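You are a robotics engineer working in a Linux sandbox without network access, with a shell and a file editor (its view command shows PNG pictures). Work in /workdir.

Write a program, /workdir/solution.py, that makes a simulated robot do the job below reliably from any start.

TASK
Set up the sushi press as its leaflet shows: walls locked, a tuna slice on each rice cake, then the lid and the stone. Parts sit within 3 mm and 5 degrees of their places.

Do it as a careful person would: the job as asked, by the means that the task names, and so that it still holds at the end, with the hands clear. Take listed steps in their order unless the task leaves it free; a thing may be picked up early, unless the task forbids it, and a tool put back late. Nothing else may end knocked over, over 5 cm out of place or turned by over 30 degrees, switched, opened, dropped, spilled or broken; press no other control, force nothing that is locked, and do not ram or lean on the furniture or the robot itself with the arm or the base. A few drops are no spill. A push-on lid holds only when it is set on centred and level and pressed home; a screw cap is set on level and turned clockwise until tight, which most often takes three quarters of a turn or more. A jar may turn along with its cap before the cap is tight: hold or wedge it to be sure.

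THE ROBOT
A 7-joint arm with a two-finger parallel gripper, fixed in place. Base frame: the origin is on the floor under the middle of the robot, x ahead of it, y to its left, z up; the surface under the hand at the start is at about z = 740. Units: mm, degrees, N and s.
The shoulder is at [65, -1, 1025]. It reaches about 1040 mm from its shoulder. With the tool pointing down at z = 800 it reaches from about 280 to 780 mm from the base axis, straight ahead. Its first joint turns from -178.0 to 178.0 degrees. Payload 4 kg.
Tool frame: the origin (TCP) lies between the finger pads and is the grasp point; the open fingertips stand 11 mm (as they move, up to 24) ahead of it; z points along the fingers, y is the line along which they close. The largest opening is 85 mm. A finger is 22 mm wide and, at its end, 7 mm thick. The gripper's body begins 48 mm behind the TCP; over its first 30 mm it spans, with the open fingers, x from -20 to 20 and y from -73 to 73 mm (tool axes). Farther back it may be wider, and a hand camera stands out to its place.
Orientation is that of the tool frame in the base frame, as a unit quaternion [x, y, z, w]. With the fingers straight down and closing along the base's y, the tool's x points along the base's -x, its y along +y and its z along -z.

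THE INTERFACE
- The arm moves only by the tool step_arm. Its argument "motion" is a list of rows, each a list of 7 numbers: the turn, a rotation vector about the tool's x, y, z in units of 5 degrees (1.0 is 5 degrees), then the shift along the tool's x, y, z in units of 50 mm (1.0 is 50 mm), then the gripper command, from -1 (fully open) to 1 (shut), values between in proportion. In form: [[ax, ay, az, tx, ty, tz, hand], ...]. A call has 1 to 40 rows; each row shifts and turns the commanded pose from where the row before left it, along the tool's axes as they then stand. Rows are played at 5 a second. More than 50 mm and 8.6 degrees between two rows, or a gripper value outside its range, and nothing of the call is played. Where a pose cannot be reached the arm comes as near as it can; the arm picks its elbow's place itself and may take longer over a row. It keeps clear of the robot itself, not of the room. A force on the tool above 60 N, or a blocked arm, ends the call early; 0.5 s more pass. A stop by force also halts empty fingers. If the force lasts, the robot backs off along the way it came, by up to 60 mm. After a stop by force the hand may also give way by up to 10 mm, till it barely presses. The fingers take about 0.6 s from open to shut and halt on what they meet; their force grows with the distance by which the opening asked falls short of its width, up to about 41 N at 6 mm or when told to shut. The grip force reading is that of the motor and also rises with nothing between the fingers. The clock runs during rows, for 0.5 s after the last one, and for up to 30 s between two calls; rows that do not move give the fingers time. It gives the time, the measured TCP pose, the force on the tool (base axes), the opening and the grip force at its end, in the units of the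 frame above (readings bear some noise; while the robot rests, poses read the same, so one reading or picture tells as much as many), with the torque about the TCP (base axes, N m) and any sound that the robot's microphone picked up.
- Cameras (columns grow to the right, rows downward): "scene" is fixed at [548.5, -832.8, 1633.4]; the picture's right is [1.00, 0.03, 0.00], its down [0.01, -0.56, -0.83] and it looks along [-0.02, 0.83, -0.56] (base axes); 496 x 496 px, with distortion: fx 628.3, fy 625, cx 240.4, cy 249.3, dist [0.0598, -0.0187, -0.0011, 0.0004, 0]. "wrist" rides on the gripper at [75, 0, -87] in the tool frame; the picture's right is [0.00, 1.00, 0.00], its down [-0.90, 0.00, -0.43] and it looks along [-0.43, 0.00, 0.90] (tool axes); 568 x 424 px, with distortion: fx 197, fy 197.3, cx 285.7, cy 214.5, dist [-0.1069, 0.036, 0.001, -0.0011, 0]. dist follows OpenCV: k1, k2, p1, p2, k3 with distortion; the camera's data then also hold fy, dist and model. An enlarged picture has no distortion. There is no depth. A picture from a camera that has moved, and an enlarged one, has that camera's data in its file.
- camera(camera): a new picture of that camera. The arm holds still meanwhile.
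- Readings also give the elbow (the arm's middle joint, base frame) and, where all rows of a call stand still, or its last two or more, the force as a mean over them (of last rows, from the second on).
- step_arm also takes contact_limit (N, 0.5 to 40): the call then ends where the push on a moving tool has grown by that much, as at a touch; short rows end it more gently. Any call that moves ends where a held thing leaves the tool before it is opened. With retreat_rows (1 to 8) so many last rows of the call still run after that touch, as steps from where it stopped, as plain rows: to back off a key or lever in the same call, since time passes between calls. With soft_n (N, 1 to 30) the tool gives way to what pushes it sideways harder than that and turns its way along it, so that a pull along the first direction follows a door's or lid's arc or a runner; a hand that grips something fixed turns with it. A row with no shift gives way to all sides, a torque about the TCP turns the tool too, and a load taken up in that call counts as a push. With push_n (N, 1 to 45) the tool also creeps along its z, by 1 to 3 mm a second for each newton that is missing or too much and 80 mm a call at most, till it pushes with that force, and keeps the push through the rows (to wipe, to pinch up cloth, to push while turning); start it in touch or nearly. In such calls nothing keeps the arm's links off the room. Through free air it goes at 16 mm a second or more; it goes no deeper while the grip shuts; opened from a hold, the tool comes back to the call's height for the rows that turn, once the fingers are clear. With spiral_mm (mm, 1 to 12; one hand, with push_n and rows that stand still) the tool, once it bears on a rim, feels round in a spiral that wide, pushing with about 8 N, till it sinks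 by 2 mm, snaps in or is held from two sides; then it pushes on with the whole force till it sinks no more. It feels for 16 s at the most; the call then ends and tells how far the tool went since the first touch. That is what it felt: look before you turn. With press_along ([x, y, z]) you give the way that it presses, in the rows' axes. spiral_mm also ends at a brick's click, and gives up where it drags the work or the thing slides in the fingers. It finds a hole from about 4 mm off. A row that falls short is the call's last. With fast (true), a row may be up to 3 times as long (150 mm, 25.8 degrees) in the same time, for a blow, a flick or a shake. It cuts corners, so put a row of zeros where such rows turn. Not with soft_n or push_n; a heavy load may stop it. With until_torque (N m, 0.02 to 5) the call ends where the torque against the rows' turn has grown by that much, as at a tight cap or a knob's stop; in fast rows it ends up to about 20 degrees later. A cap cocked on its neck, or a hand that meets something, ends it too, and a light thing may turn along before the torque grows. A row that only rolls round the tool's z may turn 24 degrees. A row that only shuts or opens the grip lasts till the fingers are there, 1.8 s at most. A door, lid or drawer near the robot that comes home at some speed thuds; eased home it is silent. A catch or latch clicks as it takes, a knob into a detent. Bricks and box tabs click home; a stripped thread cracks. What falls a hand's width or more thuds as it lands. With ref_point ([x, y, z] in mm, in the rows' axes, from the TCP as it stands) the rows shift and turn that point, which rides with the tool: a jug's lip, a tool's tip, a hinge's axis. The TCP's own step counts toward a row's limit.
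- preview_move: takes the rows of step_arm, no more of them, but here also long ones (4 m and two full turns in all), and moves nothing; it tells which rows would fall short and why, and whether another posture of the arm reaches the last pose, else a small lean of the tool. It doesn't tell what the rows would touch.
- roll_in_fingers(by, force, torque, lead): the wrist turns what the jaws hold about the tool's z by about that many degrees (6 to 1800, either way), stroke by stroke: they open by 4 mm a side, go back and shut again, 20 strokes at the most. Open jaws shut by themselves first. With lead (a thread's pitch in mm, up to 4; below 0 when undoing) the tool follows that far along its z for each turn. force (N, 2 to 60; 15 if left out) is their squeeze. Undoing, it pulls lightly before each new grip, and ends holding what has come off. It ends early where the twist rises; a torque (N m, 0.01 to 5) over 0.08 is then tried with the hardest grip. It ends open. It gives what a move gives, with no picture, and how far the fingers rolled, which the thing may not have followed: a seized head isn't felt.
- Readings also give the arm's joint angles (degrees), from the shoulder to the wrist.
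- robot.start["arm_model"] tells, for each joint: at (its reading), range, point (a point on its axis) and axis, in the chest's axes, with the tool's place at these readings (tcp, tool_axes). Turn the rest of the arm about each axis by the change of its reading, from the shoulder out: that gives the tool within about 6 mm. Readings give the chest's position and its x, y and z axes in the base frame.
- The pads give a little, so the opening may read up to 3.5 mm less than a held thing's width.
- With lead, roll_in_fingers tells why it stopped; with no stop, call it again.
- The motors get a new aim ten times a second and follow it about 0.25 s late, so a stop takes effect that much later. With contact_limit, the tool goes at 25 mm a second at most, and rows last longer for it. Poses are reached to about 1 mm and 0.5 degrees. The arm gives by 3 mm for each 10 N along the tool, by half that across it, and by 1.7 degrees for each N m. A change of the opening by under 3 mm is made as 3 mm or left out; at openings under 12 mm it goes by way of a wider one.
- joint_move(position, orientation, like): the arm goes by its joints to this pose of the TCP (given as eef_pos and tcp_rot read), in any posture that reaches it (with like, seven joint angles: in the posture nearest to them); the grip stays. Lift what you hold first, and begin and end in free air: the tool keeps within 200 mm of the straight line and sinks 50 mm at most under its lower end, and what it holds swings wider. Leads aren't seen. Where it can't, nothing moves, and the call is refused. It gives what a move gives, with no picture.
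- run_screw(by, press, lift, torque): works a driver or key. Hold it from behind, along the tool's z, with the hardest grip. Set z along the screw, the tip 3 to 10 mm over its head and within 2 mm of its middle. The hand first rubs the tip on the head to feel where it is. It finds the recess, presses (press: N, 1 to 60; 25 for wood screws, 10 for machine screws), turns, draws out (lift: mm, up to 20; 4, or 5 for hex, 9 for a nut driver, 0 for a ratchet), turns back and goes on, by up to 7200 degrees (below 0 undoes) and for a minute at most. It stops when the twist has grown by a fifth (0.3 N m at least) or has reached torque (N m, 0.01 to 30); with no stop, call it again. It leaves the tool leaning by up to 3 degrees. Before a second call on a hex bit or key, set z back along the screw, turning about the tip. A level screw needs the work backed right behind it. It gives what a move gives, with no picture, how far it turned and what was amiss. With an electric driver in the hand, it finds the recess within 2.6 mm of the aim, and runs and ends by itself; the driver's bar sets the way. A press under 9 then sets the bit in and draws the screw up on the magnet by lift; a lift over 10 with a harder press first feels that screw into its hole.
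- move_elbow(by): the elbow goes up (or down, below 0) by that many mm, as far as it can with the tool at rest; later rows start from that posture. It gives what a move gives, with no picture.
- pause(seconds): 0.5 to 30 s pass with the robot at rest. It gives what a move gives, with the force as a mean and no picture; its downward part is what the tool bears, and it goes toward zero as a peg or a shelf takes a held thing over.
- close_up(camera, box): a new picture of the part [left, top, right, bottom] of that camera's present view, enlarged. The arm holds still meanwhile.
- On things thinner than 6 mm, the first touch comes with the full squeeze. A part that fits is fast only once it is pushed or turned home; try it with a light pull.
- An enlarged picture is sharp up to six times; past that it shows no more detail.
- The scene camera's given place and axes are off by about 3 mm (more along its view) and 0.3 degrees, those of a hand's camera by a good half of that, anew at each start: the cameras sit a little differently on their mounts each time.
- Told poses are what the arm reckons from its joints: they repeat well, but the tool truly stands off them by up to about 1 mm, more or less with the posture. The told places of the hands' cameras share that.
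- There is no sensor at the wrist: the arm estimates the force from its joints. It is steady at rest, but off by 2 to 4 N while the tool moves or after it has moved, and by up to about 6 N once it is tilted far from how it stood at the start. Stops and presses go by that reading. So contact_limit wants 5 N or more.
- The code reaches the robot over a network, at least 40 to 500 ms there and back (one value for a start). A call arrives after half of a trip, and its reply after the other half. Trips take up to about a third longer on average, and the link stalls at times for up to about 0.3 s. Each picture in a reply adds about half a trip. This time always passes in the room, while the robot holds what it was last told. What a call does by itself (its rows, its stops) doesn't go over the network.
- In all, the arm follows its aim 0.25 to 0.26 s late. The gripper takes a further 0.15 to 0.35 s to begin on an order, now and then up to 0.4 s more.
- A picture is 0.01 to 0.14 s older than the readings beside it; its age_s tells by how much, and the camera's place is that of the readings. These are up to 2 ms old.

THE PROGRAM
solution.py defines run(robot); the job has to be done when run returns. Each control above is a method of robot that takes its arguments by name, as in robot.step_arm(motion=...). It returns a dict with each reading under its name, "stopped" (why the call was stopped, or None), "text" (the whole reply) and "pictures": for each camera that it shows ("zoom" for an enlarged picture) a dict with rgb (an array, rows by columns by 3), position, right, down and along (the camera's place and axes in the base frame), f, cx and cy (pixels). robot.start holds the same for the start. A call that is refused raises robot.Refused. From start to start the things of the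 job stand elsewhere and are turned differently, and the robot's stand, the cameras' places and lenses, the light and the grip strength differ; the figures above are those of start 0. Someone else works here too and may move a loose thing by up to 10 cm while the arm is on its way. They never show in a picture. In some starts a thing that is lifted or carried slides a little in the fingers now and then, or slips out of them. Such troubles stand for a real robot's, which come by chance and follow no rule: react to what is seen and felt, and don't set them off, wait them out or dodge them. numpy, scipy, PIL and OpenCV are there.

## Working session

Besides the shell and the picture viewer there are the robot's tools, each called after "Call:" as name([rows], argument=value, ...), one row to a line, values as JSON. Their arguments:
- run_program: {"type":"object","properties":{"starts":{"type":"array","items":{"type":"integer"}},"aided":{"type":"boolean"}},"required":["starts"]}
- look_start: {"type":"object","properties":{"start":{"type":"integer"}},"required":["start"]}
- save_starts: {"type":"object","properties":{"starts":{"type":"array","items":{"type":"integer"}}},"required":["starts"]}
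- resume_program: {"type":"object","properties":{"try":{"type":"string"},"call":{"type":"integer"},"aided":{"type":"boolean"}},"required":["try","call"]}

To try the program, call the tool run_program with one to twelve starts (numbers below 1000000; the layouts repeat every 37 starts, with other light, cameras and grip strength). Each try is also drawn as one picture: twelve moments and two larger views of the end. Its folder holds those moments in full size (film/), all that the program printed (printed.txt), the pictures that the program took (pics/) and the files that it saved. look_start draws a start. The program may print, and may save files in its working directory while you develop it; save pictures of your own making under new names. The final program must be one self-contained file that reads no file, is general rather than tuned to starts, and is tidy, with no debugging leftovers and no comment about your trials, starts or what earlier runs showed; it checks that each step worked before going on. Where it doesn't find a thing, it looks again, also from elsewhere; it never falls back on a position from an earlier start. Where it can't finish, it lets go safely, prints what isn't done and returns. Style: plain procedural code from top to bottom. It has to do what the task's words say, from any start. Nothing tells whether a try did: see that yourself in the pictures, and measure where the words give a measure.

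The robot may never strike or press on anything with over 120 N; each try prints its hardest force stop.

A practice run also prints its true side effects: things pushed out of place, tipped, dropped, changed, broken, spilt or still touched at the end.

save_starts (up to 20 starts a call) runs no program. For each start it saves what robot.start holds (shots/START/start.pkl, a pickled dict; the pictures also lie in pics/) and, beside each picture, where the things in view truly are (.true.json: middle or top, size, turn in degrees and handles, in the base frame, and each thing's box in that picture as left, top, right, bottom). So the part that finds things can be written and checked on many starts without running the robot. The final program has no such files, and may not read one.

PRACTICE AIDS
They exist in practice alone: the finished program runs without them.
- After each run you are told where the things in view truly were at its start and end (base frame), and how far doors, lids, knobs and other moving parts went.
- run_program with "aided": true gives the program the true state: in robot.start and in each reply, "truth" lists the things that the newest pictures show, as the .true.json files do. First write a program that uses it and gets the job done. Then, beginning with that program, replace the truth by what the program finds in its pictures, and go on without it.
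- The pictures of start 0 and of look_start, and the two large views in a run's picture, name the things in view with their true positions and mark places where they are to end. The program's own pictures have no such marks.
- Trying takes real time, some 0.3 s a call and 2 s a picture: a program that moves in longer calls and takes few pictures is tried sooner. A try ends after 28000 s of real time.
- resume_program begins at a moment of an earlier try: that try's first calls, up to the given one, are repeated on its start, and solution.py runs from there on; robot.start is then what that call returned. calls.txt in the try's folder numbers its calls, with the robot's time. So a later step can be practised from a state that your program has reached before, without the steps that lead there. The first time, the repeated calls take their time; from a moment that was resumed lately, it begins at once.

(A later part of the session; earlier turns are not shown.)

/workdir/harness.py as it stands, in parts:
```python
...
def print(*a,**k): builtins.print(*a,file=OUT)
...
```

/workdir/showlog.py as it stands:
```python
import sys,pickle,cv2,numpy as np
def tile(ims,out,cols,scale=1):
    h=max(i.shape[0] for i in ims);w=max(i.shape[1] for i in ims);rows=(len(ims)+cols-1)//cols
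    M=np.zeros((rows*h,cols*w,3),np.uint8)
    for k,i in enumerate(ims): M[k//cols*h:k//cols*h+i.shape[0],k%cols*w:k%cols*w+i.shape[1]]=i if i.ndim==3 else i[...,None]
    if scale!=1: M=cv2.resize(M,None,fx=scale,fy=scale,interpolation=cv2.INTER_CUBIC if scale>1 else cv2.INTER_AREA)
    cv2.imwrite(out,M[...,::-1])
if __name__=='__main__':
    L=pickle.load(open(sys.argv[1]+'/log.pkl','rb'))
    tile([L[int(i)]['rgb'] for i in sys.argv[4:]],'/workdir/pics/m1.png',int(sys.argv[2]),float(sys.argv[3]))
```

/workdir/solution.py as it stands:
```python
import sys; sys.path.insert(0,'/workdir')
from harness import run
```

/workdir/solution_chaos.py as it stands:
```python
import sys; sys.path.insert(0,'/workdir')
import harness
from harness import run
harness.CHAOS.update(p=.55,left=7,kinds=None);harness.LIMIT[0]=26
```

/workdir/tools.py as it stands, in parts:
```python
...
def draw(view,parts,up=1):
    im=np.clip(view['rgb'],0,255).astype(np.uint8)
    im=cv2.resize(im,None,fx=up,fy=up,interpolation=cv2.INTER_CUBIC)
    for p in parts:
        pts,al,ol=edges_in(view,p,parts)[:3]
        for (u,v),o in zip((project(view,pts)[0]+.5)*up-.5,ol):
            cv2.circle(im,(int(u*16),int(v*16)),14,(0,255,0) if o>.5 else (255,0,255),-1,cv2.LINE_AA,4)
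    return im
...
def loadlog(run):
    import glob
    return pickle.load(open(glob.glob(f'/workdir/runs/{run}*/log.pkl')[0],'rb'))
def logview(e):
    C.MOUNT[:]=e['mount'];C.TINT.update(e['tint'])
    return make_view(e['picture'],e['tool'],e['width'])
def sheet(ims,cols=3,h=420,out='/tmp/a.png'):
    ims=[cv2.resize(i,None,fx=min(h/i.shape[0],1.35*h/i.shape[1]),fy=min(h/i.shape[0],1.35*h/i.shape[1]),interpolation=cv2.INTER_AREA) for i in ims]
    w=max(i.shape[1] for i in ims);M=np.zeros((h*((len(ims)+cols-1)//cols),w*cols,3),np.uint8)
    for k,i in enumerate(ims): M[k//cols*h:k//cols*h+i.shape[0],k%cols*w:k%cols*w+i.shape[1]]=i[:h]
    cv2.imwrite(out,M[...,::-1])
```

Call:
run_program(starts=[133,134,135,136,137,138])

```text
start 133: the program ran to its end; ended at 589 s after 550 calls; force stops 0; side effects: none; picture: runs/040_start133/film.png
truly, at the start (base frame, mm): press base middle [517.0, 373.0, 752.0], turned -58.0 degrees; long press wall middle [351.0, 675.0, 746.0], turned 149.0 degrees; short press wall middle [202.0, 556.0, 772.0], turned 135.0 degrees; long press wall middle [330.0, 549.0, 772.0], turned -45.0 degrees; short press wall middle [341.0, 475.0, 772.0], turned -45.0 degrees; rice cake middle [583.0, 132.0, 754.0], turned -41.0 degrees; tuna slice middle [644.0, 79.0, 749.0], turned -41.0 degrees; rice cake middle [630.0, 186.0, 754.0], turned -41.0 degrees; tuna slice middle [691.0, 134.0, 749.0], turned -41.0 degrees; rice cake middle [678.0, 241.0, 754.0], turned -41.0 degrees; tuna slice middle [738.0, 188.0, 749.0], turned -41.0 degrees; press lid middle [138.0, 480.0, 765.0], turned 56.0 degrees; press stone middle [239.0, 377.0, 770.0], turned -74.0 degrees; draining board middle [292.0, 510.0, 747.0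], turned -45.0 degrees
truly, at the end (base frame, mm): press base middle [518.0, 373.0, 752.0], turned -57.0 degrees; long press wall middle [545.0, 391.0, 780.0], turned 123.0 degrees; short press wall middle [562.0, 305.0, 780.0], turned 33.0 degrees; long press wall middle [491.0, 356.0, 780.0], turned -57.0 degrees; short press wall middle [474.0, 441.0, 780.0], turned -147.0 degrees; rice cake middle [492.0, 417.0, 774.0], turned -57.0 degrees; press lid middle [518.0, 373.0, 812.0], turned -57.0 degrees; press stone middle [518.0, 374.0, 833.0], turned -57.0 degrees; draining board middle [292.0, 510.0, 747.0], turned -45.0 degrees; sushi plate middle [661.0, 160.0, 744.0], turned -41.0 degrees
[354] Trying again: the rice cake doesn't sit right

start 134: the program ran to its end; ended at 622 s after 515 calls; force stops 0; side effects: none; picture: runs/040_start134/film.png
truly, at the start (base frame, mm): press base middle [624.0, 277.0, 752.0], turned 180.0 degrees; long press wall middle [528.0, 582.0, 746.0], turned -46.0 degrees; short press wall middle [360.0, 521.0, 772.0], turned -42.0 degrees; long press wall middle [435.0, 514.0, 772.0], turned -42.0 degrees; short press wall middle [450.0, 441.0, 772.0], turned -42.0 degrees; rice cake middle [674.0, 35.0, 754.0], turned -43.0 degrees; tuna slice middle [733.0, -20.0, 749.0], turned -43.0 degrees; rice cake middle [723.0, 88.0, 754.0], turned -43.0 degrees; tuna slice middle [782.0, 33.0, 749.0], turned -43.0 degrees; rice cake middle [772.0, 140.0, 754.0], turned -43.0 degrees; tuna slice middle [831.0, 86.0, 749.0], turned -43.0 degrees; press lid middle [257.0, 471.0, 765.0], turned 77.0 degrees; press stone middle [409.0, 332.0, 770.0], turned -64.0 degrees; sushi plate middle [753.0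, 60.0, 744.0], turned -43.0 degrees
truly, at the end (base frame, mm): press base middle [624.0, 277.0, 752.0], turned 180.0 degrees; long press wall middle [624.0, 245.0, 780.0], turned -180.0 degrees; short press wall middle [543.0, 277.0, 780.0], turned -90.0 degrees; long press wall middle [624.0, 309.0, 780.0], turned -180.0 degrees; short press wall middle [705.0, 278.0, 780.0], turned -90.0 degrees; press lid middle [625.0, 277.0, 812.0], turned -180.0 degrees; press stone middle [625.0, 278.0, 833.0], turned -180.0 degrees; draining board middle [398.0, 473.0, 747.0], turned -42.0 degrees; sushi plate middle [753.0, 60.0, 744.0], turned -43.0 degrees

start 135: the program ran to its end; ended at 605 s after 489 calls; force stops 0; side effects: none; picture: runs/040_start135/film.png
truly, at the start (base frame, mm): press base middle [525.0, -114.0, 752.0], turned 176.0 degrees; long press wall middle [565.0, 129.0, 772.0], turned -91.0 degrees; short press wall middle [475.0, 279.0, 764.0], turned 4.0 degrees; long press wall middle [520.0, 130.0, 772.0], turned -91.0 degrees; short press wall middle [475.0, 70.0, 772.0], turned -91.0 degrees; rice cake middle [383.0, -354.0, 754.0], turned -57.0 degrees; tuna slice middle [426.0, -421.0, 749.0], turned -57.0 degrees; rice cake middle [443.0, -315.0, 754.0], turned -57.0 degrees; tuna slice middle [486.0, -382.0, 749.0], turned -57.0 degrees; rice cake middle [504.0, -276.0, 754.0], turned -57.0 degrees; tuna slice middle [547.0, -344.0, 749.0], turned -57.0 degrees; press lid middle [345.0, 199.0, 765.0], turned -180.0 degrees; press stone middle [394.0, 46.0, 770.0], turned -1.0 degrees; grinder nut middle [478.0, 460.0, 893.0], turned -90.0 degrees; grinder head middle [478.0, 460.0, 865.0], turned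 -90.0 degrees; grinder barrel middle [478.0, 460.0, 806.0], turned -90.0 degrees
truly, at the end (base frame, mm): press base middle [525.0, -114.0, 752.0], turned 176.0 degrees; long press wall middle [527.0, -82.0, 780.0], turned 176.0 degrees; short press wall middle [606.0, -120.0, 780.0], turned -94.0 degrees; long press wall middle [522.0, -146.0, 780.0], turned 176.0 degrees; short press wall middle [444.0, -108.0, 780.0], turned 86.0 degrees; press lid middle [525.0, -115.0, 812.0], turned -4.0 degrees; press stone middle [525.0, -114.0, 833.0], turned -4.0 degrees; draining board middle [465.0, 130.0, 747.0], turned -91.0 degrees; sushi plate middle [465.0, -349.0, 744.0], turned -57.0 degrees; box leaflet middle [842.0, 40.0, 873.0], turned -90.0 degrees

start 136: the program ran to its end; ended at 563 s after 537 calls; force stops 0; side effects: none; picture: runs/040_start136/film.png
truly, at the start (base frame, mm): press base middle [549.0, 187.0, 752.0], turned -121.0 degrees; long press wall middle [436.0, 522.0, 772.0], turned -44.0 degrees; short press wall middle [330.0, 499.0, 772.0], turned -44.0 degrees; long press wall middle [404.0, 490.0, 772.0], turned -44.0 degrees; short press wall middle [416.0, 415.0, 772.0], turned -44.0 degrees; rice cake middle [683.0, 37.0, 754.0], turned -34.0 degrees; tuna slice middle [749.0, -8.0, 749.0], turned -34.0 degrees; rice cake middle [724.0, 96.0, 754.0], turned -34.0 degrees; tuna slice middle [790.0, 51.0, 749.0], turned -34.0 degrees; rice cake middle [765.0, 156.0, 754.0], turned -34.0 degrees; tuna slice middle [831.0, 111.0, 749.0], turned -34.0 degrees; press lid middle [250.0, 389.0, 765.0], turned -74.0 degrees; press stone middle [393.0, 322.0, 770.0], turned 135.0 degrees; sushi plate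 middle [757.0, 74.0, 744.0], turned -34.0 degrees
truly, at the end (base frame, mm): press base middle [549.0, 187.0, 752.0], turned -121.0 degrees; long press wall middle [577.0, 170.0, 780.0], turned -121.0 degrees; short press wall middle [507.0, 117.0, 780.0], turned -31.0 degrees; long press wall middle [522.0, 203.0, 780.0], turned -121.0 degrees; short press wall middle [592.0, 256.0, 780.0], turned -31.0 degrees; press lid middle [550.0, 187.0, 812.0], turned -121.0 degrees; press stone middle [549.0, 187.0, 833.0], turned 59.0 degrees; draining board middle [366.0, 450.0, 747.0], turned -44.0 degrees; sushi plate middle [757.0, 74.0, 744.0], turned -34.0 degrees
[221] Trying again: the short wall doesn't show in the fingers

start 137: the program ran to its end; ended at 546 s after 478 calls; force stops 0; side effects: none; picture: runs/040_start137/film.png
truly, at the start (base frame, mm): press base middle [592.0, 334.0, 752.0], turned -129.0 degrees; long press wall middle [402.0, 568.0, 772.0], turned -38.0 degrees; short press wall middle [299.0, 534.0, 772.0], turned -38.0 degrees; long press wall middle [374.0, 533.0, 772.0], turned -38.0 degrees; short press wall middle [394.0, 460.0, 772.0], turned -38.0 degrees; rice cake middle [646.0, 111.0, 754.0], turned -38.0 degrees; tuna slice middle [708.0, 61.0, 749.0], turned -38.0 degrees; rice cake middle [690.0, 167.0, 754.0], turned -38.0 degrees; tuna slice middle [753.0, 117.0, 749.0], turned -38.0 degrees; rice cake middle [735.0, 223.0, 754.0], turned -38.0 degrees; tuna slice middle [798.0, 174.0, 749.0], turned -38.0 degrees; press lid middle [173.0, 497.0, 763.0], turned -97.0 degrees; press stone middle [327.0, 380.0, 770.0], turned -69.0 degrees; sushi plate middle [722.0, 142.0, 744.0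], turned -38.0 degrees
truly, at the end (base frame, mm): press base middle [592.0, 334.0, 752.0], turned -129.0 degrees; long press wall middle [617.0, 314.0, 780.0], turned -129.0 degrees; short press wall middle [541.0, 271.0, 780.0], turned 141.0 degrees; long press wall middle [568.0, 355.0, 780.0], turned -129.0 degrees; short press wall middle [644.0, 397.0, 780.0], turned 141.0 degrees; press lid middle [592.0, 333.0, 812.0], turned -130.0 degrees; press stone middle [592.0, 335.0, 833.0], turned -129.0 degrees; draining board middle [340.0, 489.0, 747.0], turned -38.0 degrees; sushi plate middle [722.0, 142.0, 744.0], turned -38.0 degrees

start 138: the program ran to its end; ended at 539 s after 500 calls; force stops 0; side effects: none; picture: runs/040_start138/film.png
truly, at the start (base frame, mm): press base middle [480.0, 333.0, 752.0], turned 44.0 degrees; long press wall middle [387.0, 591.0, 772.0], turned -44.0 degrees; short press wall middle [281.0, 568.0, 772.0], turned -44.0 degrees; long press wall middle [356.0, 559.0, 772.0], turned -44.0 degrees; short press wall middle [368.0, 485.0, 772.0], turned -44.0 degrees; rice cake middle [618.0, 133.0, 754.0], turned -49.0 degrees; tuna slice middle [670.0, 72.0, 749.0], turned -49.0 degrees; rice cake middle [672.0, 180.0, 754.0], turned -49.0 degrees; tuna slice middle [725.0, 120.0, 749.0], turned -49.0 degrees; rice cake middle [727.0, 227.0, 754.0], turned -49.0 degrees; tuna slice middle [779.0, 167.0, 749.0], turned -49.0 degrees; press lid middle [203.0, 505.0, 765.0], turned -35.0 degrees; press stone middle [375.0, 419.0, 770.0], turned -43.0 degrees; sushi plate middle [699.0, 150.0, 744.0], turned -49.0 degrees
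truly, at the end (base frame, mm): press base middle [480.0, 333.0, 752.0], turned 44.0 degrees; long press wall middle [501.0, 310.0, 780.0], turned -136.0 degrees; short press wall middle [420.0, 276.0, 780.0], turned 134.0 degrees; long press wall middle [457.0, 356.0, 780.0], turned -136.0 degrees; short press wall middle [538.0, 389.0, 780.0], turned 134.0 degrees; press lid middle [479.0, 332.0, 812.0], turned -136.0 degrees; press stone middle [480.0, 333.0, 833.0], turned -136.0 degrees; draining board middle [318.0, 520.0, 747.0], turned -44.0 degrees; sushi plate middle [699.0, 150.0, 744.0], turned -49.0 degrees
[269] Trying again: the rice cake isn't where it was
```

```bash
cd /workdir && for s in 133 134 135 136 137 138; do echo $s; grep -E "SITS ([4-9]|10)" runs/040_start$s/log.txt | sed -E 's/.*SITS ([0-9]+) [a-z ]*(True|False) rel (\[[^]]*\]).*/\1 \2 \3/' | tr '\n' ' '; echo; done; grep -B12 -A22 "doesn't sit right" runs/040_start133/log.txt | grep -v "^       " | cut -c1-170; echo; grep -B9 -A22 "doesn't show" runs/040_start136/log.txt | grep -v "^       \(tuna\|rice\|lid\|stone\)" | cut -c1-170
```

```text
133
4 True [-1.   -0.63 22.27] 5 False [48.97  0.97 32.12] 6 True [-50.33   0.23  21.65] 7 True [-0.21 -0.47 37.3 ] 8 True [49.62  0.59 37.58] 9 True [-50.9    0.3   38.06] 10 True [-0.03  0.42 59.49] 
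134
4 True [-0.22  0.07 22.21] 5 True [50.27  0.79 22.66] 6 True [-50.59   0.05  21.97] 7 True [ 0.1  -0.37 37.55] 8 True [50.39 -0.16 38.02] 9 True [-50.8   -0.08  37.91] 10 True [ 0.3  -0.63 60.42] 
135
4 True [-0.16 -0.16 22.61] 5 True [50.59 -0.09 22.09] 6 True [-49.63  -0.12  22.51] 7 True [ 0.25 -0.01 37.82] 8 True [49.54 -0.69 37.44] 9 True [-50.63  -1.87  38.02] 10 True [-0.06  0.89 60.58] 
136
4 True [ 0.76 -0.07 22.37] 5 True [49.69 -0.1  22.35] 6 True [-49.81  -0.39  21.95] 7 True [-0.24 -0.76 37.93] 8 True [50.06 -0.31 38.02] 9 True [-50.05  -0.6   37.84] 10 True [-0.22 -0.55 59.82] 
137
4 True [-1.15 -0.47 22.17] 5 True [49.92 -0.13 22.69] 6 True [-48.94   0.54  22.13] 7 True [-0.58 -0.06 38.15] 8 True [49.78 -0.31 38.56] 9 True [-51.16  -1.14  38.66] 10 True [-0.94 -0.44 60.59] 
138
4 True [ 0.19 -0.33 22.21] 5 True [50.3   0.31 22.3 ] 6 True [-51.19  -0.24  21.43] 7 True [ 0.8   0.37 37.98] 8 True [48.61 -0.23 37.71] 9 True [-48.77   0.11  37.1 ] 10 True [-0.42 -0.35 59.97] 
[ 328.2]   hover [630.55 184.75 754.36] yaw 139.10 tilt 0.00 s0.92  joints [22. 55.  9. 71. -9. 54. 38.]
[ 329.4]   opening 48.6 -> 48.4 0.1
[ 330.7]   opening 44.4 -> 44.8 1.3
[ 333.9]   GRIP rice 44.4 44.8 1.3
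[ 338.4]   in hand True s0.86  slid(tool) [-0.56 -0.02  0.78] [ 0.02 -7.85 -0.13] w 44.8 f 1.3 joints [ 51.  49.  15.  68. -13.  64.  -2.]
[ 338.4]   press True [518.46 372.13 752.13] yaw 123.01 tilt 0.01 s0.93
[ 340.0]   in hand True s0.76  slid(tool) [-0.05 -0.01 -0.05] [0.03 0.08 0.04] w 44.8 f 1.2 joints [ 54.  44.  16.  80. -13.  50.  -3.]
[ 340.0]   press True [518.11 371.93 752.05] yaw 122.88 tilt 0.01 s0.95
[ 344.6]   feel short -0.07 side [-0.48 -0.45  0.02] F [-1.4, -0.4, 0.4] 
[ 348.9]   opening 59.0 -> 58.8 0.2
[ 353.8]   press True [518.38 372.47 752.09] yaw 122.92 tilt 0.02 s0.93
[ 353.8] SITS 5 rice cake False rel [48.97  0.97 32.12] rot [ 0.18 -0.11 -0.37] s0.67 
Trying again: the rice cake doesn't sit right
[ 362.4]   press True [518.57 372.7  752.23] yaw 122.91 tilt 0.01 s0.88
[ 362.4] look_near [490.94 413.05 784.19] cpu 4
[ 362.4] missing []
[ 371.0] inspect rice cake True [493.3  416.19 775.65] yaw 122.78 tilt 0.00 s0.92
[ 376.3] inspect rice cake True [583.48 130.86 755.4 ] yaw 138.81 tilt 0.00 s0.94
[ 376.3] plan True cpu 1.8 cost 4.4 lack 0.7 width 47 open 65 release 59 lift 33.8 grip [ 0.    0.   18.68] from [ 14. 540. 774.  -0.  -0.  35.] to [ 34. 588. 827.   0.  
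[ 386.3]   feel short 0.17 side [ 0.21 -0.44 -0.17] F [-0.7, -1.1, 1.0] 
[ 386.3]   hover [583.51 130.26 755.35] yaw 139.00 tilt 0.00 s0.92  joints [ 20.  48.  11.  86. -11.  46.  44.]
[ 387.5]   opening 48.6 -> 48.7 0.1
[ 388.6]   opening 44.4 -> 43.1 2.7
[ 391.9]   GRIP rice 44.4 43.1 2.3
[ 396.1]   in hand True s0.40  slid(tool) [0.21 0.04 0.57] [0.18 0.26 0.18] w 43.1 f 1.9 joints [ 42.  48.  16.  71. -14.  63.   8.]
[ 396.1]   press True [517.91 371.82 752.12] yaw 122.89 tilt 0.01 s0.86
[ 400.6]   feel short 0.02 side [-0.36 -0.52 -0.09] F [-0.5, 0.0, -0.2] 

[ 193.2]   opening 24 -> 23.5 0.1
[ 199.0]   press True [549.12 186.9  752.09] yaw 59.09 tilt 0.00 s0.94
[ 199.0] SITS 2 short wall True rel [81.32 -0.99 28.59] rot [ 0.24 -0.18 89.69] s0.95 
[ 204.2] inspect short wall True [329.63 499.08 773.3 ] yaw 136.28 tilt 0.00 s0.92
[ 204.2] plan True cpu 0.0 cost 2.5 lack 0.7 width 12 open 30 release 24 lift 0.0 grip [-0.   0.  26.5] from [ 62. 567. 800.   0.   0.  75.] to [ 15. 463. 807.   0.   0. 
[ 210.6]   feel short -0.60 side [0.31 0.06 0.6 ] F [0.0, 1.9, 2.9] 
[ 210.6]   hover [330.1  499.26 773.3 ] yaw 136.14 tilt 0.01 s0.95  joints [ 46.  53. -30.  78.  28.  57.  55.]
[ 212.0]   opening 0 -> 12.1 41.8
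[ 221.1]   in hand False s0.55  slid(tool) [0. 0. 0.] [0. 0. 0.] w 12.1 f 41.9 joints [ 21.  32.  10.  99.  -7.  50. -39.]
Trying again: the short wall doesn't show in the fingers
[ 221.1]   in hand True s0.59  slid(tool) [0.59 0.11 0.55] [0.02 0.5  0.07] w 12.1 f 41.9 joints [ 21.  32.  10.  99.  -7.  50. -39.]
[ 221.1] STILL True
[ 226.8]   feel short 5.71 side [ 0.09 -0.71 -5.75] F [1.0, -0.6, 0.8] stopped in row 6: the force on the tool changed by as much as was asked; the commanded pose now lie
[ 228.0]   opening 26.1 -> 25.5 0.1
[ 237.0]   press True [548.99 187.8  752.11] yaw 59.05 tilt 0.01 s0.87
[ 237.0] look_near [578.06   5.54 764.75] cpu 4
       base [548.99 187.8  752.11] yaw 59.05 tilt 0.01 s0.92
       short wall [578.21   5.85 764.49] yaw 0.17 tilt 0.67 s0.97
[ 237.0] missing []
[ 244.0] inspect short wall True [577.73   5.49 764.82] yaw -0.08 tilt 0.00 s0.96
[ 244.0] plan True cpu 0.1 cost 3.5 lack 0.7 width 12 open 30 release 24 lift 0.0 grip [-0.   0.  26.5] from [  1. 518. 791.   0.  -0.  -1.] to [ 15. 463. 807.   0.   0. 
[ 248.7]   feel short 0.06 side [-0.57 -0.34 -0.06] F [0.2, 1.4, 2.4] 
[ 248.7]   hover [578.03   5.46 764.84] yaw -0.10 tilt 0.00 s0.95  joints [ 0. 45. -0. 90.  0. 45. -1.]
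[ 249.9]   opening 0 -> 12.1 41.8
```

```bash
cd /workdir && export OMP_NUM_THREADS=1 OPENBLAS_NUM_THREADS=1 && cat > /tmp/d3.py <<'EOF'
import sys; sys.path.insert(0,'/workdir')
from tools import *
L=loadlog('040_start136');print([(i,e['tag']) for i,e in enumerate(L)][36:56])
M=loadlog('040_start133');print([(i,e['tag']) for i,e in enumerate(M)][56:90])
EOF
python3 /tmp/d3.py
```

```text
[(36, 'sits'), (37, 'sits'), (38, 'sits'), (39, 'inspect'), (40, 'inspect'), (41, 'hover'), (42, 'put'), (43, 'sits'), (44, 'sits'), (45, 'sits'), (46, 'inspect'), (47, 'inspect'), (48, 'hover'), (49, 'put'), (50, 'sits'), (51, 'sits'), (52, 'sits'), (53, 'inspect'), (54, 'inspect'), (55, 'hover')]
[(56, 'inspect'), (57, 'inspect'), (58, 'hover'), (59, 'put'), (60, 'sits'), (61, 'sits'), (62, 'sits'), (63, 'inspect'), (64, 'inspect'), (65, 'hover'), (66, 'put'), (67, 'put'), (68, 'sits'), (69, 'sits'), (70, 'sits'), (71, 'near'), (72, 'near'), (73, 'near'), (74, 'near'), (75, 'inspect'), (76, 'inspect'), (77, 'inspect'), (78, 'inspect'), (79, 'hover'), (80, 'put'), (81, 'sits'), (82, 'sits'), (83, 'sits'), (84, 'inspect'), (85, 'inspect'), (86, 'hover'), (87, 'put'), (88, 'sits'), (89, 'sits')]
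```

```bash
cd /workdir && export OMP_NUM_THREADS=1 OPENBLAS_NUM_THREADS=1 && cat > /tmp/d3.py <<'EOF'
import sys; sys.path.insert(0,'/workdir')
from tools import *
L=loadlog('040_start136');M=loadlog('040_start133');ims=[]
for e in (L[56],L[57],M[80],M[68],M[69],M[70]):
    v=logview(e);ims.append(draw(v,e.get('after',e)['parts'],2))
sheet(ims,3,470)
EOF
python3 /tmp/d3.py
```

```text
(no output)
```

View /tmp/a.png

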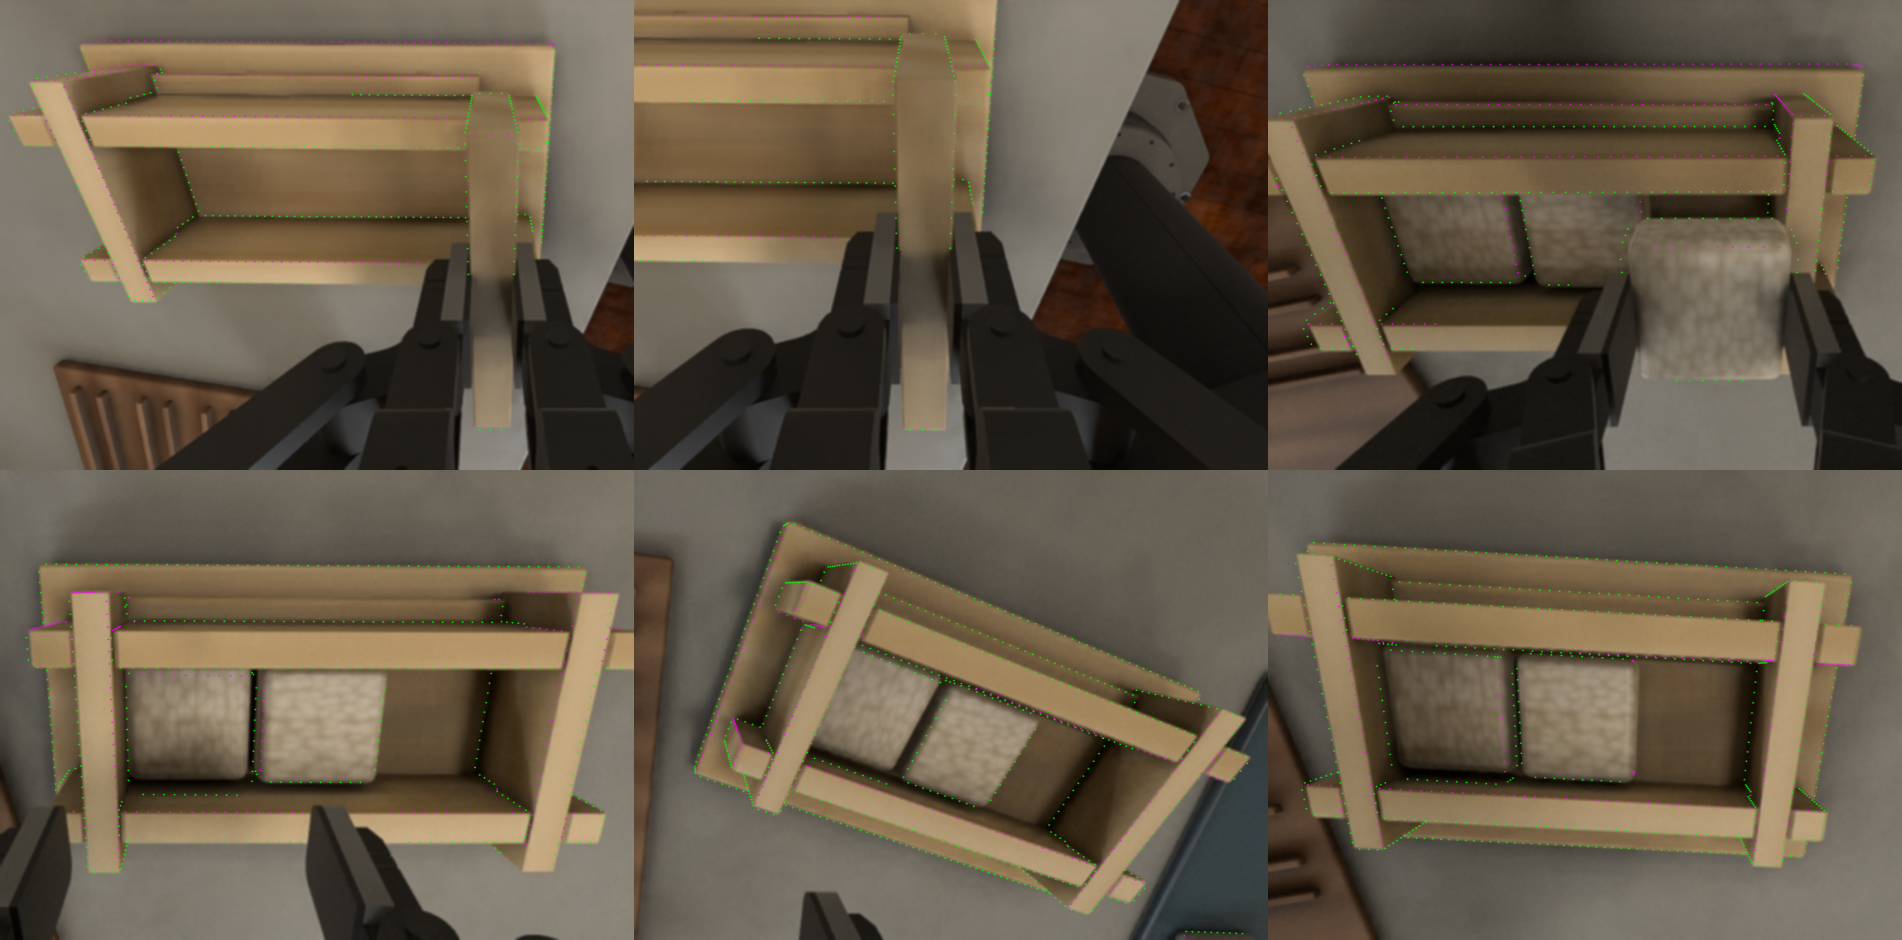

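```bash
cd /workdir && cp solution_chaos.py solution.py && ls runs/040_start133 | grep -v "^o[0-9]\|^plan" ; ls runs/040_start133/pics | tail -5
```

```text
calls.txt
film
film.png
log.pkl
log.txt
pics
printed.txt
solution.py
work.pkl
588_zoom.png
592_zoom.json
592_zoom.png
595_zoom.json
595_zoom.png
```

Call:
run_program(starts=[139,140,141,142,143,144])

```text
start 139: the program ran to its end; ended at 1079 s after 822 calls; force stops 0; side effects: none; picture: runs/041_start139/film.png
truly, at the start (base frame, mm): press base middle [561.0, 372.0, 752.0], turned 144.0 degrees; long press wall middle [426.0, 626.0, 772.0], turned -48.0 degrees; short press wall middle [319.0, 610.0, 772.0], turned -48.0 degrees; long press wall middle [393.0, 596.0, 772.0], turned -48.0 degrees; short press wall middle [399.0, 521.0, 772.0], turned -48.0 degrees; rice cake middle [651.0, 177.0, 754.0], turned -50.0 degrees; tuna slice middle [703.0, 116.0, 749.0], turned -50.0 degrees; rice cake middle [706.0, 224.0, 754.0], turned -50.0 degrees; tuna slice middle [758.0, 162.0, 749.0], turned -50.0 degrees; rice cake middle [761.0, 270.0, 754.0], turned -50.0 degrees; tuna slice middle [813.0, 209.0, 749.0], turned -50.0 degrees; press lid middle [258.0, 511.0, 765.0], turned 16.0 degrees; press stone middle [324.0, 405.0, 770.0], turned -97.0 degrees; grinder nut middle [119.0, 769.0, 893.0], turned -45.0 degrees; grinder head middle [119.0, 769.0, 865.0], turned -45.0 degrees; draining board middle [352.0, 559.0, 747.0], turned -48.0 degrees
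truly, at the end (base frame, mm): press base middle [563.0, 374.0, 752.0], turned 143.0 degrees; long press wall middle [582.0, 400.0, 780.0], turned 143.0 degrees; short press wall middle [628.0, 325.0, 780.0], turned -127.0 degrees; long press wall middle [544.0, 348.0, 780.0], turned 143.0 degrees; short press wall middle [498.0, 423.0, 780.0], turned -127.0 degrees; rice cake middle [523.0, 404.0, 774.0], turned -37.0 degrees; press lid middle [563.0, 374.0, 812.0], turned -37.0 degrees; press stone middle [564.0, 374.0, 833.0], turned 144.0 degrees; draining board middle [352.0, 559.0, 747.0], turned -48.0 degrees
[186] Trying again: the held thing left the tool
[271] Trying again: the held thing left the tool
[319] Trying again: the short wall isn't where it was
[520] Trying again: the held thing left the tool
[616] Trying again: the rice cake doesn't show in the fingers
[649] Trying again: the rice cake isn't where it was
[750] Trying again: the tuna slice doesn't show in the fingers
[843] Trying again: the held thing left the tool
[927] Trying again: the held thing left the tool

start 140: the program ran to its end; ended at 1087 s after 809 calls; force stops 0; side effects: none; picture: runs/041_start140/film.png
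truly, at the start (base frame, mm): press base middle [595.0, 271.0, 752.0], turned 38.0 degrees; long press wall middle [454.0, 537.0, 772.0], turned -46.0 degrees; short press wall middle [348.0, 517.0, 772.0], turned -46.0 degrees; long press wall middle [422.0, 505.0, 772.0], turned -46.0 degrees; short press wall middle [431.0, 431.0, 772.0], turned -46.0 degrees; rice cake middle [640.0, 60.0, 754.0], turned -37.0 degrees; tuna slice middle [704.0, 12.0, 749.0], turned -37.0 degrees; rice cake middle [684.0, 117.0, 754.0], turned -37.0 degrees; tuna slice middle [748.0, 69.0, 749.0], turned -37.0 degrees; rice cake middle [727.0, 175.0, 754.0], turned -37.0 degrees; tuna slice middle [791.0, 126.0, 749.0], turned -37.0 degrees; press lid middle [277.0, 432.0, 765.0], turned 100.0 degrees; press stone middle [347.0, 313.0, 770.0], turned -170.0 degrees; sushi plate middle [716.0, 93.0, 744.0], turned -37.0 degrees
truly, at the end (base frame, mm): press base middle [596.0, 271.0, 752.0], turned 38.0 degrees; long press wall middle [615.0, 246.0, 780.0], turned -141.0 degrees; short press wall middle [659.0, 322.0, 780.0], turned 129.0 degrees; long press wall middle [576.0, 296.0, 780.0], turned -141.0 degrees; short press wall middle [532.0, 221.0, 780.0], turned -51.0 degrees; press lid middle [594.0, 271.0, 812.0], turned 38.0 degrees; press stone middle [595.0, 271.0, 833.0], turned -141.0 degrees; sushi plate middle [716.0, 93.0, 744.0], turned -37.0 degrees; draining board middle [382.0, 467.0, 747.0], turned -46.0 degrees
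[114] Trying again: the held thing left the tool
[203] Trying again: the held thing left the tool
[299] Trying again: the held thing left the tool
[340] Trying again: the short wall had to be drawn clear
[545] Trying again: the held thing left the tool
[670] Trying again: the rice cake isn't where it was
[764] Trying again: the rice cake doesn't show in the fingers
[905] Trying again: the held thing left the tool

start 141: the program ran to its end; ended at 1491 s after 939 calls; force stops 0; side effects: none; picture: runs/041_start141/film.png
truly, at the start (base frame, mm): press base middle [488.0, -183.0, 752.0], turned 169.0 degrees; long press wall middle [546.0, 119.0, 772.0], turned -83.0 degrees; short press wall middle [450.0, 168.0, 772.0], turned -83.0 degrees; long press wall middle [502.0, 114.0, 772.0], turned -83.0 degrees; short press wall middle [464.0, 49.0, 772.0], turned -83.0 degrees; rice cake middle [378.0, -399.0, 754.0], turned -98.0 degrees; tuna slice middle [367.0, -479.0, 749.0], turned -98.0 degrees; rice cake middle [449.0, -410.0, 754.0], turned -98.0 degrees; tuna slice middle [438.0, -489.0, 749.0], turned -98.0 degrees; rice cake middle [521.0, -420.0, 754.0], turned -98.0 degrees; tuna slice middle [509.0, -500.0, 749.0], turned -98.0 degrees; press lid middle [349.0, 145.0, 765.0], turned 20.0 degrees; press stone middle [399.0, -13.0, 770.0], turned -159.0 degrees; sushi plate middle [444.0, -450.0, 744.0], turned -98.0 degrees
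truly, at the end (base frame, mm): press base middle [487.0, -184.0, 752.0], turned 169.0 degrees; long press wall middle [481.0, -215.0, 780.0], turned -11.0 degrees; short press wall middle [567.0, -200.0, 780.0], turned 79.0 degrees; long press wall middle [493.0, -153.0, 780.0], turned -11.0 degrees; short press wall middle [407.0, -168.0, 780.0], turned -101.0 degrees; press lid middle [487.0, -183.0, 812.0], turned 169.0 degrees; press stone middle [488.0, -184.0, 833.0], turned 169.0 degrees; sushi plate middle [444.0, -450.0, 744.0], turned -98.0 degrees; draining board middle [447.0, 107.0, 747.0], turned -83.0 degrees
[130] Trying again: the held thing left the tool
[174] Trying again: the long wall had to be drawn clear
[336] Trying again: the held thing left the tool
[570] Trying again: the held thing left the tool
[621] Trying again: stopped in row 23: the held thing left the tool; the commanded pose is now t
[819] Trying again: the held thing left the tool
[927] Trying again: the held thing left the tool
[1069] Trying again: the rice cake isn't where it was
[1177] Trying again: the held thing left the tool
[1384] Trying again: the held thing left the tool

start 142: the program ran to its end; ended at 1243 s after 1010 calls; force stops 0; side effects: none; picture: runs/041_start142/film.png
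truly, at the start (base frame, mm): press base middle [488.0, -180.0, 752.0], turned 7.0 degrees; long press wall middle [568.0, 95.0, 772.0], turned -90.0 degrees; short press wall middle [478.0, 155.0, 772.0], turned -90.0 degrees; long press wall middle [541.0, 59.0, 772.0], turned -91.0 degrees; short press wall middle [445.0, 49.0, 772.0], turned -93.0 degrees; rice cake middle [410.0, -405.0, 754.0], turned -85.0 degrees; tuna slice middle [416.0, -485.0, 749.0], turned -85.0 degrees; rice cake middle [481.0, -399.0, 754.0], turned -85.0 degrees; tuna slice middle [488.0, -479.0, 749.0], turned -85.0 degrees; rice cake middle [553.0, -393.0, 754.0], turned -85.0 degrees; tuna slice middle [559.0, -473.0, 749.0], turned -85.0 degrees; press lid middle [350.0, 156.0, 765.0], turned -79.0 degrees; press stone middle [353.0, -37.0, 768.0], turned -89.0 degrees; sushi plate middle [485.0, -439.0, 744.0], turned -85.0 degrees
truly, at the end (base frame, mm): press base middle [487.0, -181.0, 752.0], turned 7.0 degrees; long press wall middle [483.0, -149.0, 780.0], turned -173.0 degrees; short press wall middle [568.0, -170.0, 780.0], turned 97.0 degrees; long press wall middle [491.0, -212.0, 780.0], turned 7.0 degrees; short press wall middle [407.0, -191.0, 780.0], turned 97.0 degrees; press lid middle [487.0, -182.0, 812.0], turned -173.0 degrees; press stone middle [488.0, -181.0, 833.0], turned -173.0 degrees; sushi plate middle [485.0, -439.0, 744.0], turned -85.0 degrees; draining board middle [471.0, 93.0, 747.0], turned -91.0 degrees
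[104] Trying again: the held thing left the tool
[184] Trying again: the held thing left the tool
[264] Trying again: the long wall doesn't show in the fingers
[403] Trying again: the held thing left the tool
[516] Trying again: stopped in row 13: the held thing left the tool; the commanded pose is now t
[561] Trying again: the held thing left the tool
[603] Trying again: stopped in row 23: the held thing left the tool; the commanded pose is now t
[837] Trying again: the held thing left the tool
[958] Trying again: the held thing left the tool
[996] Trying again: the tuna slice doesn't show in the fingers
[1080] Trying again: the held thing left the tool
[1093] The tuna slice has left its place

start 143: the program ran to its end; ended at 1086 s after 773 calls; force stops 0; side effects: none; picture: runs/041_start143/film.png
truly, at the start (base frame, mm): press base middle [546.0, 295.0, 752.0], turned -147.0 degrees; long press wall middle [431.0, 577.0, 772.0], turned -47.0 degrees; short press wall middle [324.0, 559.0, 772.0], turned -47.0 degrees; long press wall middle [398.0, 546.0, 772.0], turned -47.0 degrees; short press wall middle [468.0, 429.0, 770.0], turned -47.0 degrees; rice cake middle [683.0, 104.0, 754.0], turned -18.0 degrees; tuna slice middle [759.0, 79.0, 749.0], turned -18.0 degrees; rice cake middle [706.0, 172.0, 754.0], turned -18.0 degrees; tuna slice middle [781.0, 147.0, 749.0], turned -18.0 degrees; rice cake middle [728.0, 240.0, 754.0], turned -18.0 degrees; tuna slice middle [804.0, 215.0, 749.0], turned -18.0 degrees; press lid middle [253.0, 482.0, 765.0], turned 62.0 degrees; press stone middle [343.0, 341.0, 770.0], turned -116.0 degrees; draining board middle [357.0, 509.0, 747.0], turned -47.0 degrees
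truly, at the end (base frame, mm): press base middle [547.0, 294.0, 752.0], turned -146.0 degrees; long press wall middle [565.0, 267.0, 780.0], turned -146.0 degrees; short press wall middle [479.0, 248.0, 780.0], turned -56.0 degrees; long press wall middle [529.0, 320.0, 780.0], turned -146.0 degrees; short press wall middle [615.0, 338.0, 780.0], turned 124.0 degrees; tuna slice middle [589.0, 321.0, 789.0], turned 33.0 degrees; press lid middle [546.0, 293.0, 812.0], turned -146.0 degrees; press stone middle [547.0, 294.0, 833.0], turned -147.0 degrees; draining board middle [358.0, 508.0, 747.0], turned -47.0 degrees; sushi plate middle [743.0, 159.0, 744.0], turned -18.0 degrees
[113] Trying again: the held thing left the tool
[208] Trying again: the held thing left the tool
[295] Trying again: the held thing left the tool
[485] Trying again: the held thing left the tool
[576] Trying again: the held thing left the tool
[682] Trying again: the held thing left the tool
[834] Trying again: the held thing left the tool

start 144: the program ran to its end; ended at 1594 s after 1094 calls; force stops 0; side effects: none; picture: runs/041_start144/film.png
truly, at the start (base frame, mm): press base middle [593.0, 326.0, 752.0], turned -165.0 degrees; long press wall middle [441.0, 575.0, 772.0], turned -45.0 degrees; short press wall middle [295.0, 619.0, 764.0], turned 59.0 degrees; long press wall middle [409.0, 543.0, 772.0], turned -45.0 degrees; short press wall middle [419.0, 469.0, 772.0], turned -45.0 degrees; rice cake middle [673.0, 117.0, 754.0], turned -36.0 degrees; tuna slice middle [738.0, 70.0, 749.0], turned -36.0 degrees; rice cake middle [716.0, 175.0, 754.0], turned -36.0 degrees; tuna slice middle [780.0, 128.0, 749.0], turned -36.0 degrees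; rice cake middle [758.0, 233.0, 754.0], turned -36.0 degrees; tuna slice middle [823.0, 186.0, 749.0], turned -36.0 degrees; press lid middle [295.0, 480.0, 765.0], turned -45.0 degrees; press stone middle [372.0, 354.0, 770.0], turned 106.0 degrees
truly, at the end (base frame, mm): press base middle [592.0, 326.0, 752.0], turned -165.0 degrees; long press wall middle [583.0, 358.0, 780.0], turned -165.0 degrees; short press wall middle [514.0, 305.0, 780.0], turned 105.0 degrees; long press wall middle [600.0, 296.0, 780.0], turned -165.0 degrees; short press wall middle [670.0, 348.0, 780.0], turned -75.0 degrees; rice cake middle [640.0, 340.0, 774.0], turned 15.0 degrees; tuna slice middle [639.0, 339.0, 789.0], turned -76.0 degrees; press lid middle [592.0, 326.0, 812.0], turned 16.0 degrees; press stone middle [591.0, 327.0, 833.0], turned 15.0 degrees; draining board middle [370.0, 504.0, 747.0], turned -45.0 degrees; sushi plate middle [748.0, 151.0, 744.0], turned -36.0 degrees
[117] Trying again: the held thing left the tool
[237] Trying again: the long wall isn't where it was
[267] Trying again: the long wall isn't where it was
[298] Trying again: the long wall isn't where it was
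[331] Trying again: the long wall isn't where it was
[363] Trying again: the long wall isn't where it was
[393] Trying again: the long wall isn't where it was
[422] Trying again: the long wall isn't where it was
[452] Trying again: the long wall isn't where it was
[484] Trying again: the long wall isn't where it was
[513] Trying again: the long wall isn't where it was
[542] Trying again: the long wall isn't where it was
[669] Trying again: the held thing left the tool
[721] Trying again: the short wall doesn't show in the fingers
[782] Trying again: the short wall isn't where it was
[954] Trying again: the held thing left the tool
[1049] Trying again: the held thing left the tool
[1150] Trying again: the held thing left the tool
[1295] Trying again: the held thing left the tool
[1436] Trying again: the held thing left the tool
```

```bash
cd /workdir && export OMP_NUM_THREADS=1 OPENBLAS_NUM_THREADS=1 && grep -v "^       \(tuna\|rice\|lid\|stone\|base\|short\)" runs/041_start144/log.txt | sed -n 14,75p | cut -c1-200; ls runs/041_start144/o0[3-6]* | xargs -n1 basename | tr '\n' ' '
```

```text
Trying again: the held thing left the tool
[ 117.4] STILL False
[ 118.8]   opening 14.0 -> 14.0 0.0
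[ 131.7]   press True [591.17 325.83 751.98] yaw 15.36 tilt 0.01 s0.93
[ 131.7] look_near [577.39 364.08 842.36] cpu 6
       long wall [439.42 575.2  771.98] yaw 134.95 tilt 1.02 s0.98
       long wall [556.   446.02 752.15] yaw 20.88 tilt 94.19 s0.95
[ 131.7] missing []
[ 144.4] inspect long wall True [439.57 574.49 772.86] yaw 134.82 tilt 0.01 s0.92
[ 144.4] plan True cpu 0.0 cost 2.5 lack 0.7 width 12 open 30 release 24 lift 0.0 grip [-0.   0.  26.5] from [ 57. 689. 799.   0.   0.  78.] to [ 34. 633. 806.   0.   0. -19.]
[ 153.5]   feel short -0.17 side [-0.7  -0.38  0.17] F [0.3, -1.3, 0.5] 
[ 153.5]   hover [439.89 574.62 772.87] yaw 134.81 tilt 0.01 s0.95  joints [ 49.  69. -27.  38.  26.  77.  69.]
[ 154.9]   opening 0 -> 12.0 39.6
[ 162.7]   in hand True s0.91  slid(tool) [ 0.17  0.11 -0.18] [ 0.06 -0.43  0.12] w 12.0 f 39.8 joints [ 31.  55.  -7.  59.   6.  66. -22.]
[ 162.7]   press True [591.6  326.03 752.16] yaw 15.27 tilt 0.00 s0.96
[ 169.5]   feel short 14.78 side [ -0.5   -0.18 -14.8 ] F [-0.1, -1.4, 1.7] stopped in row 6: the force on the tool changed by as much as was asked; the commanded pose now lies on the row's line, as f
[ 170.9]   opening 24 -> 23.9 0.0
[ 178.0]   press True [591.56 326.12 752.24] yaw 15.26 tilt 0.01 s0.96
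[ 178.0] SITS 0 long wall True rel [-0.16 32.12 29.14] rot [0.05 0.26 0.18] s0.89 
[ 183.7] inspect long wall True [555.91 446.14 751.31] yaw 20.92 tilt 93.32 s0.92
[ 183.7] plan False cpu 2.6 cost 37.3 lack 0.7 width 48 open 66 release 60 lift 0.0 grip [-32.86  16.76   0.  ] from [ 43. 637. 769. -11. -34. 157.] to [ 19. 495. 875. -40. -34. -49.]
[ 198.6]   feel short 0.21 side [0.68 0.31 0.28] F [-0.3, -0.7, 2.3] 
[ 198.6]   hover [556.56 445.65 751.08] yaw 20.88 tilt 93.32 s0.96  joints [ 42.  50. -11. 102. 108.  22.  50.]
[ 200.8]   opening 0 -> 48.0 40.0
[ 213.5]   in hand True s0.92  slid(tool) [-0.89  0.17  0.97] [ 0.   -0.08 -0.01] w 48.0 f 39.4 joints [  69.   39.   30.  120.   73.   34. -143.]
[ 219.0]   feel short 14.56 side [ -1.04   0.4  -14.56] F [-0.8, 0.3, 3.0] stopped in row 4: the force on the tool changed by as much as was asked; the commanded pose now lies on the row's line, as fa
[ 220.4]   opening 60 -> 59.6 0.0
[ 231.3] inspect long wall True [542.52 152.75 843.31] yaw 178.07 tilt 90.02 s0.97
[ 231.3] plan False cpu 0.2 cost 14.5 lack 0.7 width 12 open 30 release 24 lift 0.0 grip [28.58  0.   25.64] from [ 19. 525. 815. -25.  28.  41.] to [ 19. 558. 790.  10. -52.  11.]
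Trying again: the long wall isn't where it was
[ 251.5] look_near [542.78 152.91 843.3 ] cpu 5
       long wall [542.99 153.58 842.93] yaw 159.68 tilt 90.02 s0.95
[ 251.5] missing []
[ 261.2] inspect long wall True [542.45 152.89 843.28] yaw 160.44 tilt 90.01 s0.97
[ 261.2] plan False cpu 0.3 cost 18.5 lack 0.7 width 12 open 30 release 24 lift 0.0 grip [28.58  0.   25.64] from [ 19. 525. 815. -24.  28.  41.] to [ 19. 558. 790.  10. -52.  11.]
Trying again: the long wall isn't where it was
[ 281.2] look_near [542.55 152.54 843.28] cpu 6
       long wall [542.97 153.34 842.65] yaw 156.74 tilt 90.02 s0.95
[ 281.2] missing []
[ 291.8] inspect long wall True [542.46 152.82 843.28] yaw 166.65 tilt 90.01 s0.97
[ 291.8] plan False cpu 0.3 cost 22.5 lack 0.7 width 12 open 30 release 24 lift 0.0 grip [28.58  0.   25.64] from [ 19. 525. 815. -24.  29.  41.] to [ 19. 558. 790.  10. -52.  11.]
Trying again: the long wall isn't where it was
[ 312.7] look_near [542.6  152.98 843.27] cpu 6
       long wall [542.78 153.15 842.97] yaw 151.81 tilt 90.00 s0.96
[ 312.7] missing []
[ 323.4] inspect long wall True [542.52 152.89 843.4 ] yaw 167.51 tilt 90.01 s0.96
[ 323.4] plan False cpu 0.4 cost 26.5 lack 0.7 width 12 open 30 release 24 lift 0.0 grip [28.58  0.   25.64] from [ 19. 525. 815. -24.  29.  41.] to [ 19. 558. 790.  10. -52.  11.]
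Trying again: the long wall isn't where it was
[ 346.7] look_near [542.67 152.6  843.39] cpu 5
       long wall [542.9  153.35 843.19] yaw 154.62 tilt 90.01 s0.95
[ 346.7] missing []
[ 356.8] inspect long wall True [542.36 153.16 843.01] yaw 159.14 tilt 90.00 s0.97
[ 356.8] plan False cpu 0.5 cost 30.5 lack 0.7 width 12 open 30 release 24 lift 0.0 grip [28.58  0.   25.64] from [ 20. 525. 814. -24.  28.  41.] to [ 19. 558. 790.  10. -52.  11.]
Trying again: the long wall isn't where it was
[ 377.0] look_near [542.68 152.79 843.  ] cpu 5
       long wall [542.77 153.14 842.82] yaw 127.14 tilt 89.91 s0.96
[ 377.0] missing []
[ 386.7] inspect long wall True [542.63 153.03 843.34] yaw 170.66 tilt 90.01 s0.96
[ 386.7] plan False cpu 0.5 cost 34.5 lack 0.7 width 12 open 30 release 24 lift 0.0 grip [28.58  0.   25.64] from [ 19. 526. 815. -24.  29.  40.] to [ 19. 558. 790.  10. -52.  11.]
Trying again: the long wall isn't where it was
[ 406.4] look_near [542.62 152.55 843.34] cpu 5
       long wall [542.66 152.91 842.81] yaw 143.10 tilt 89.98 s0.96
o030_put.jpg o031_sits.jpg o032_sits.jpg o033_sits.jpg o034_inspect.jpg o035_inspect.jpg o036_hover.jpg o037_put.jpg o038_inspect.jpg o039_inspect.jpg o041_near.jpg o042_near.jpg o043_near.jpg o044_near.jpg o045_inspect.jpg o046_inspect.jpg o048_near.jpg o049_near.jpg o050_near.jpg o051_near.jpg o052_inspect.jpg o053_inspect.jpg o055_near.jpg o056_near.jpg o057_near.jpg o058_near.jpg o059_inspect.jpg o060_inspect.jpg o062_near.jpg o063_near.jpg o064_near.jpg o065_near.jpg o066_inspect.jpg o067_inspect.jpg o069_near.jpg 
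```

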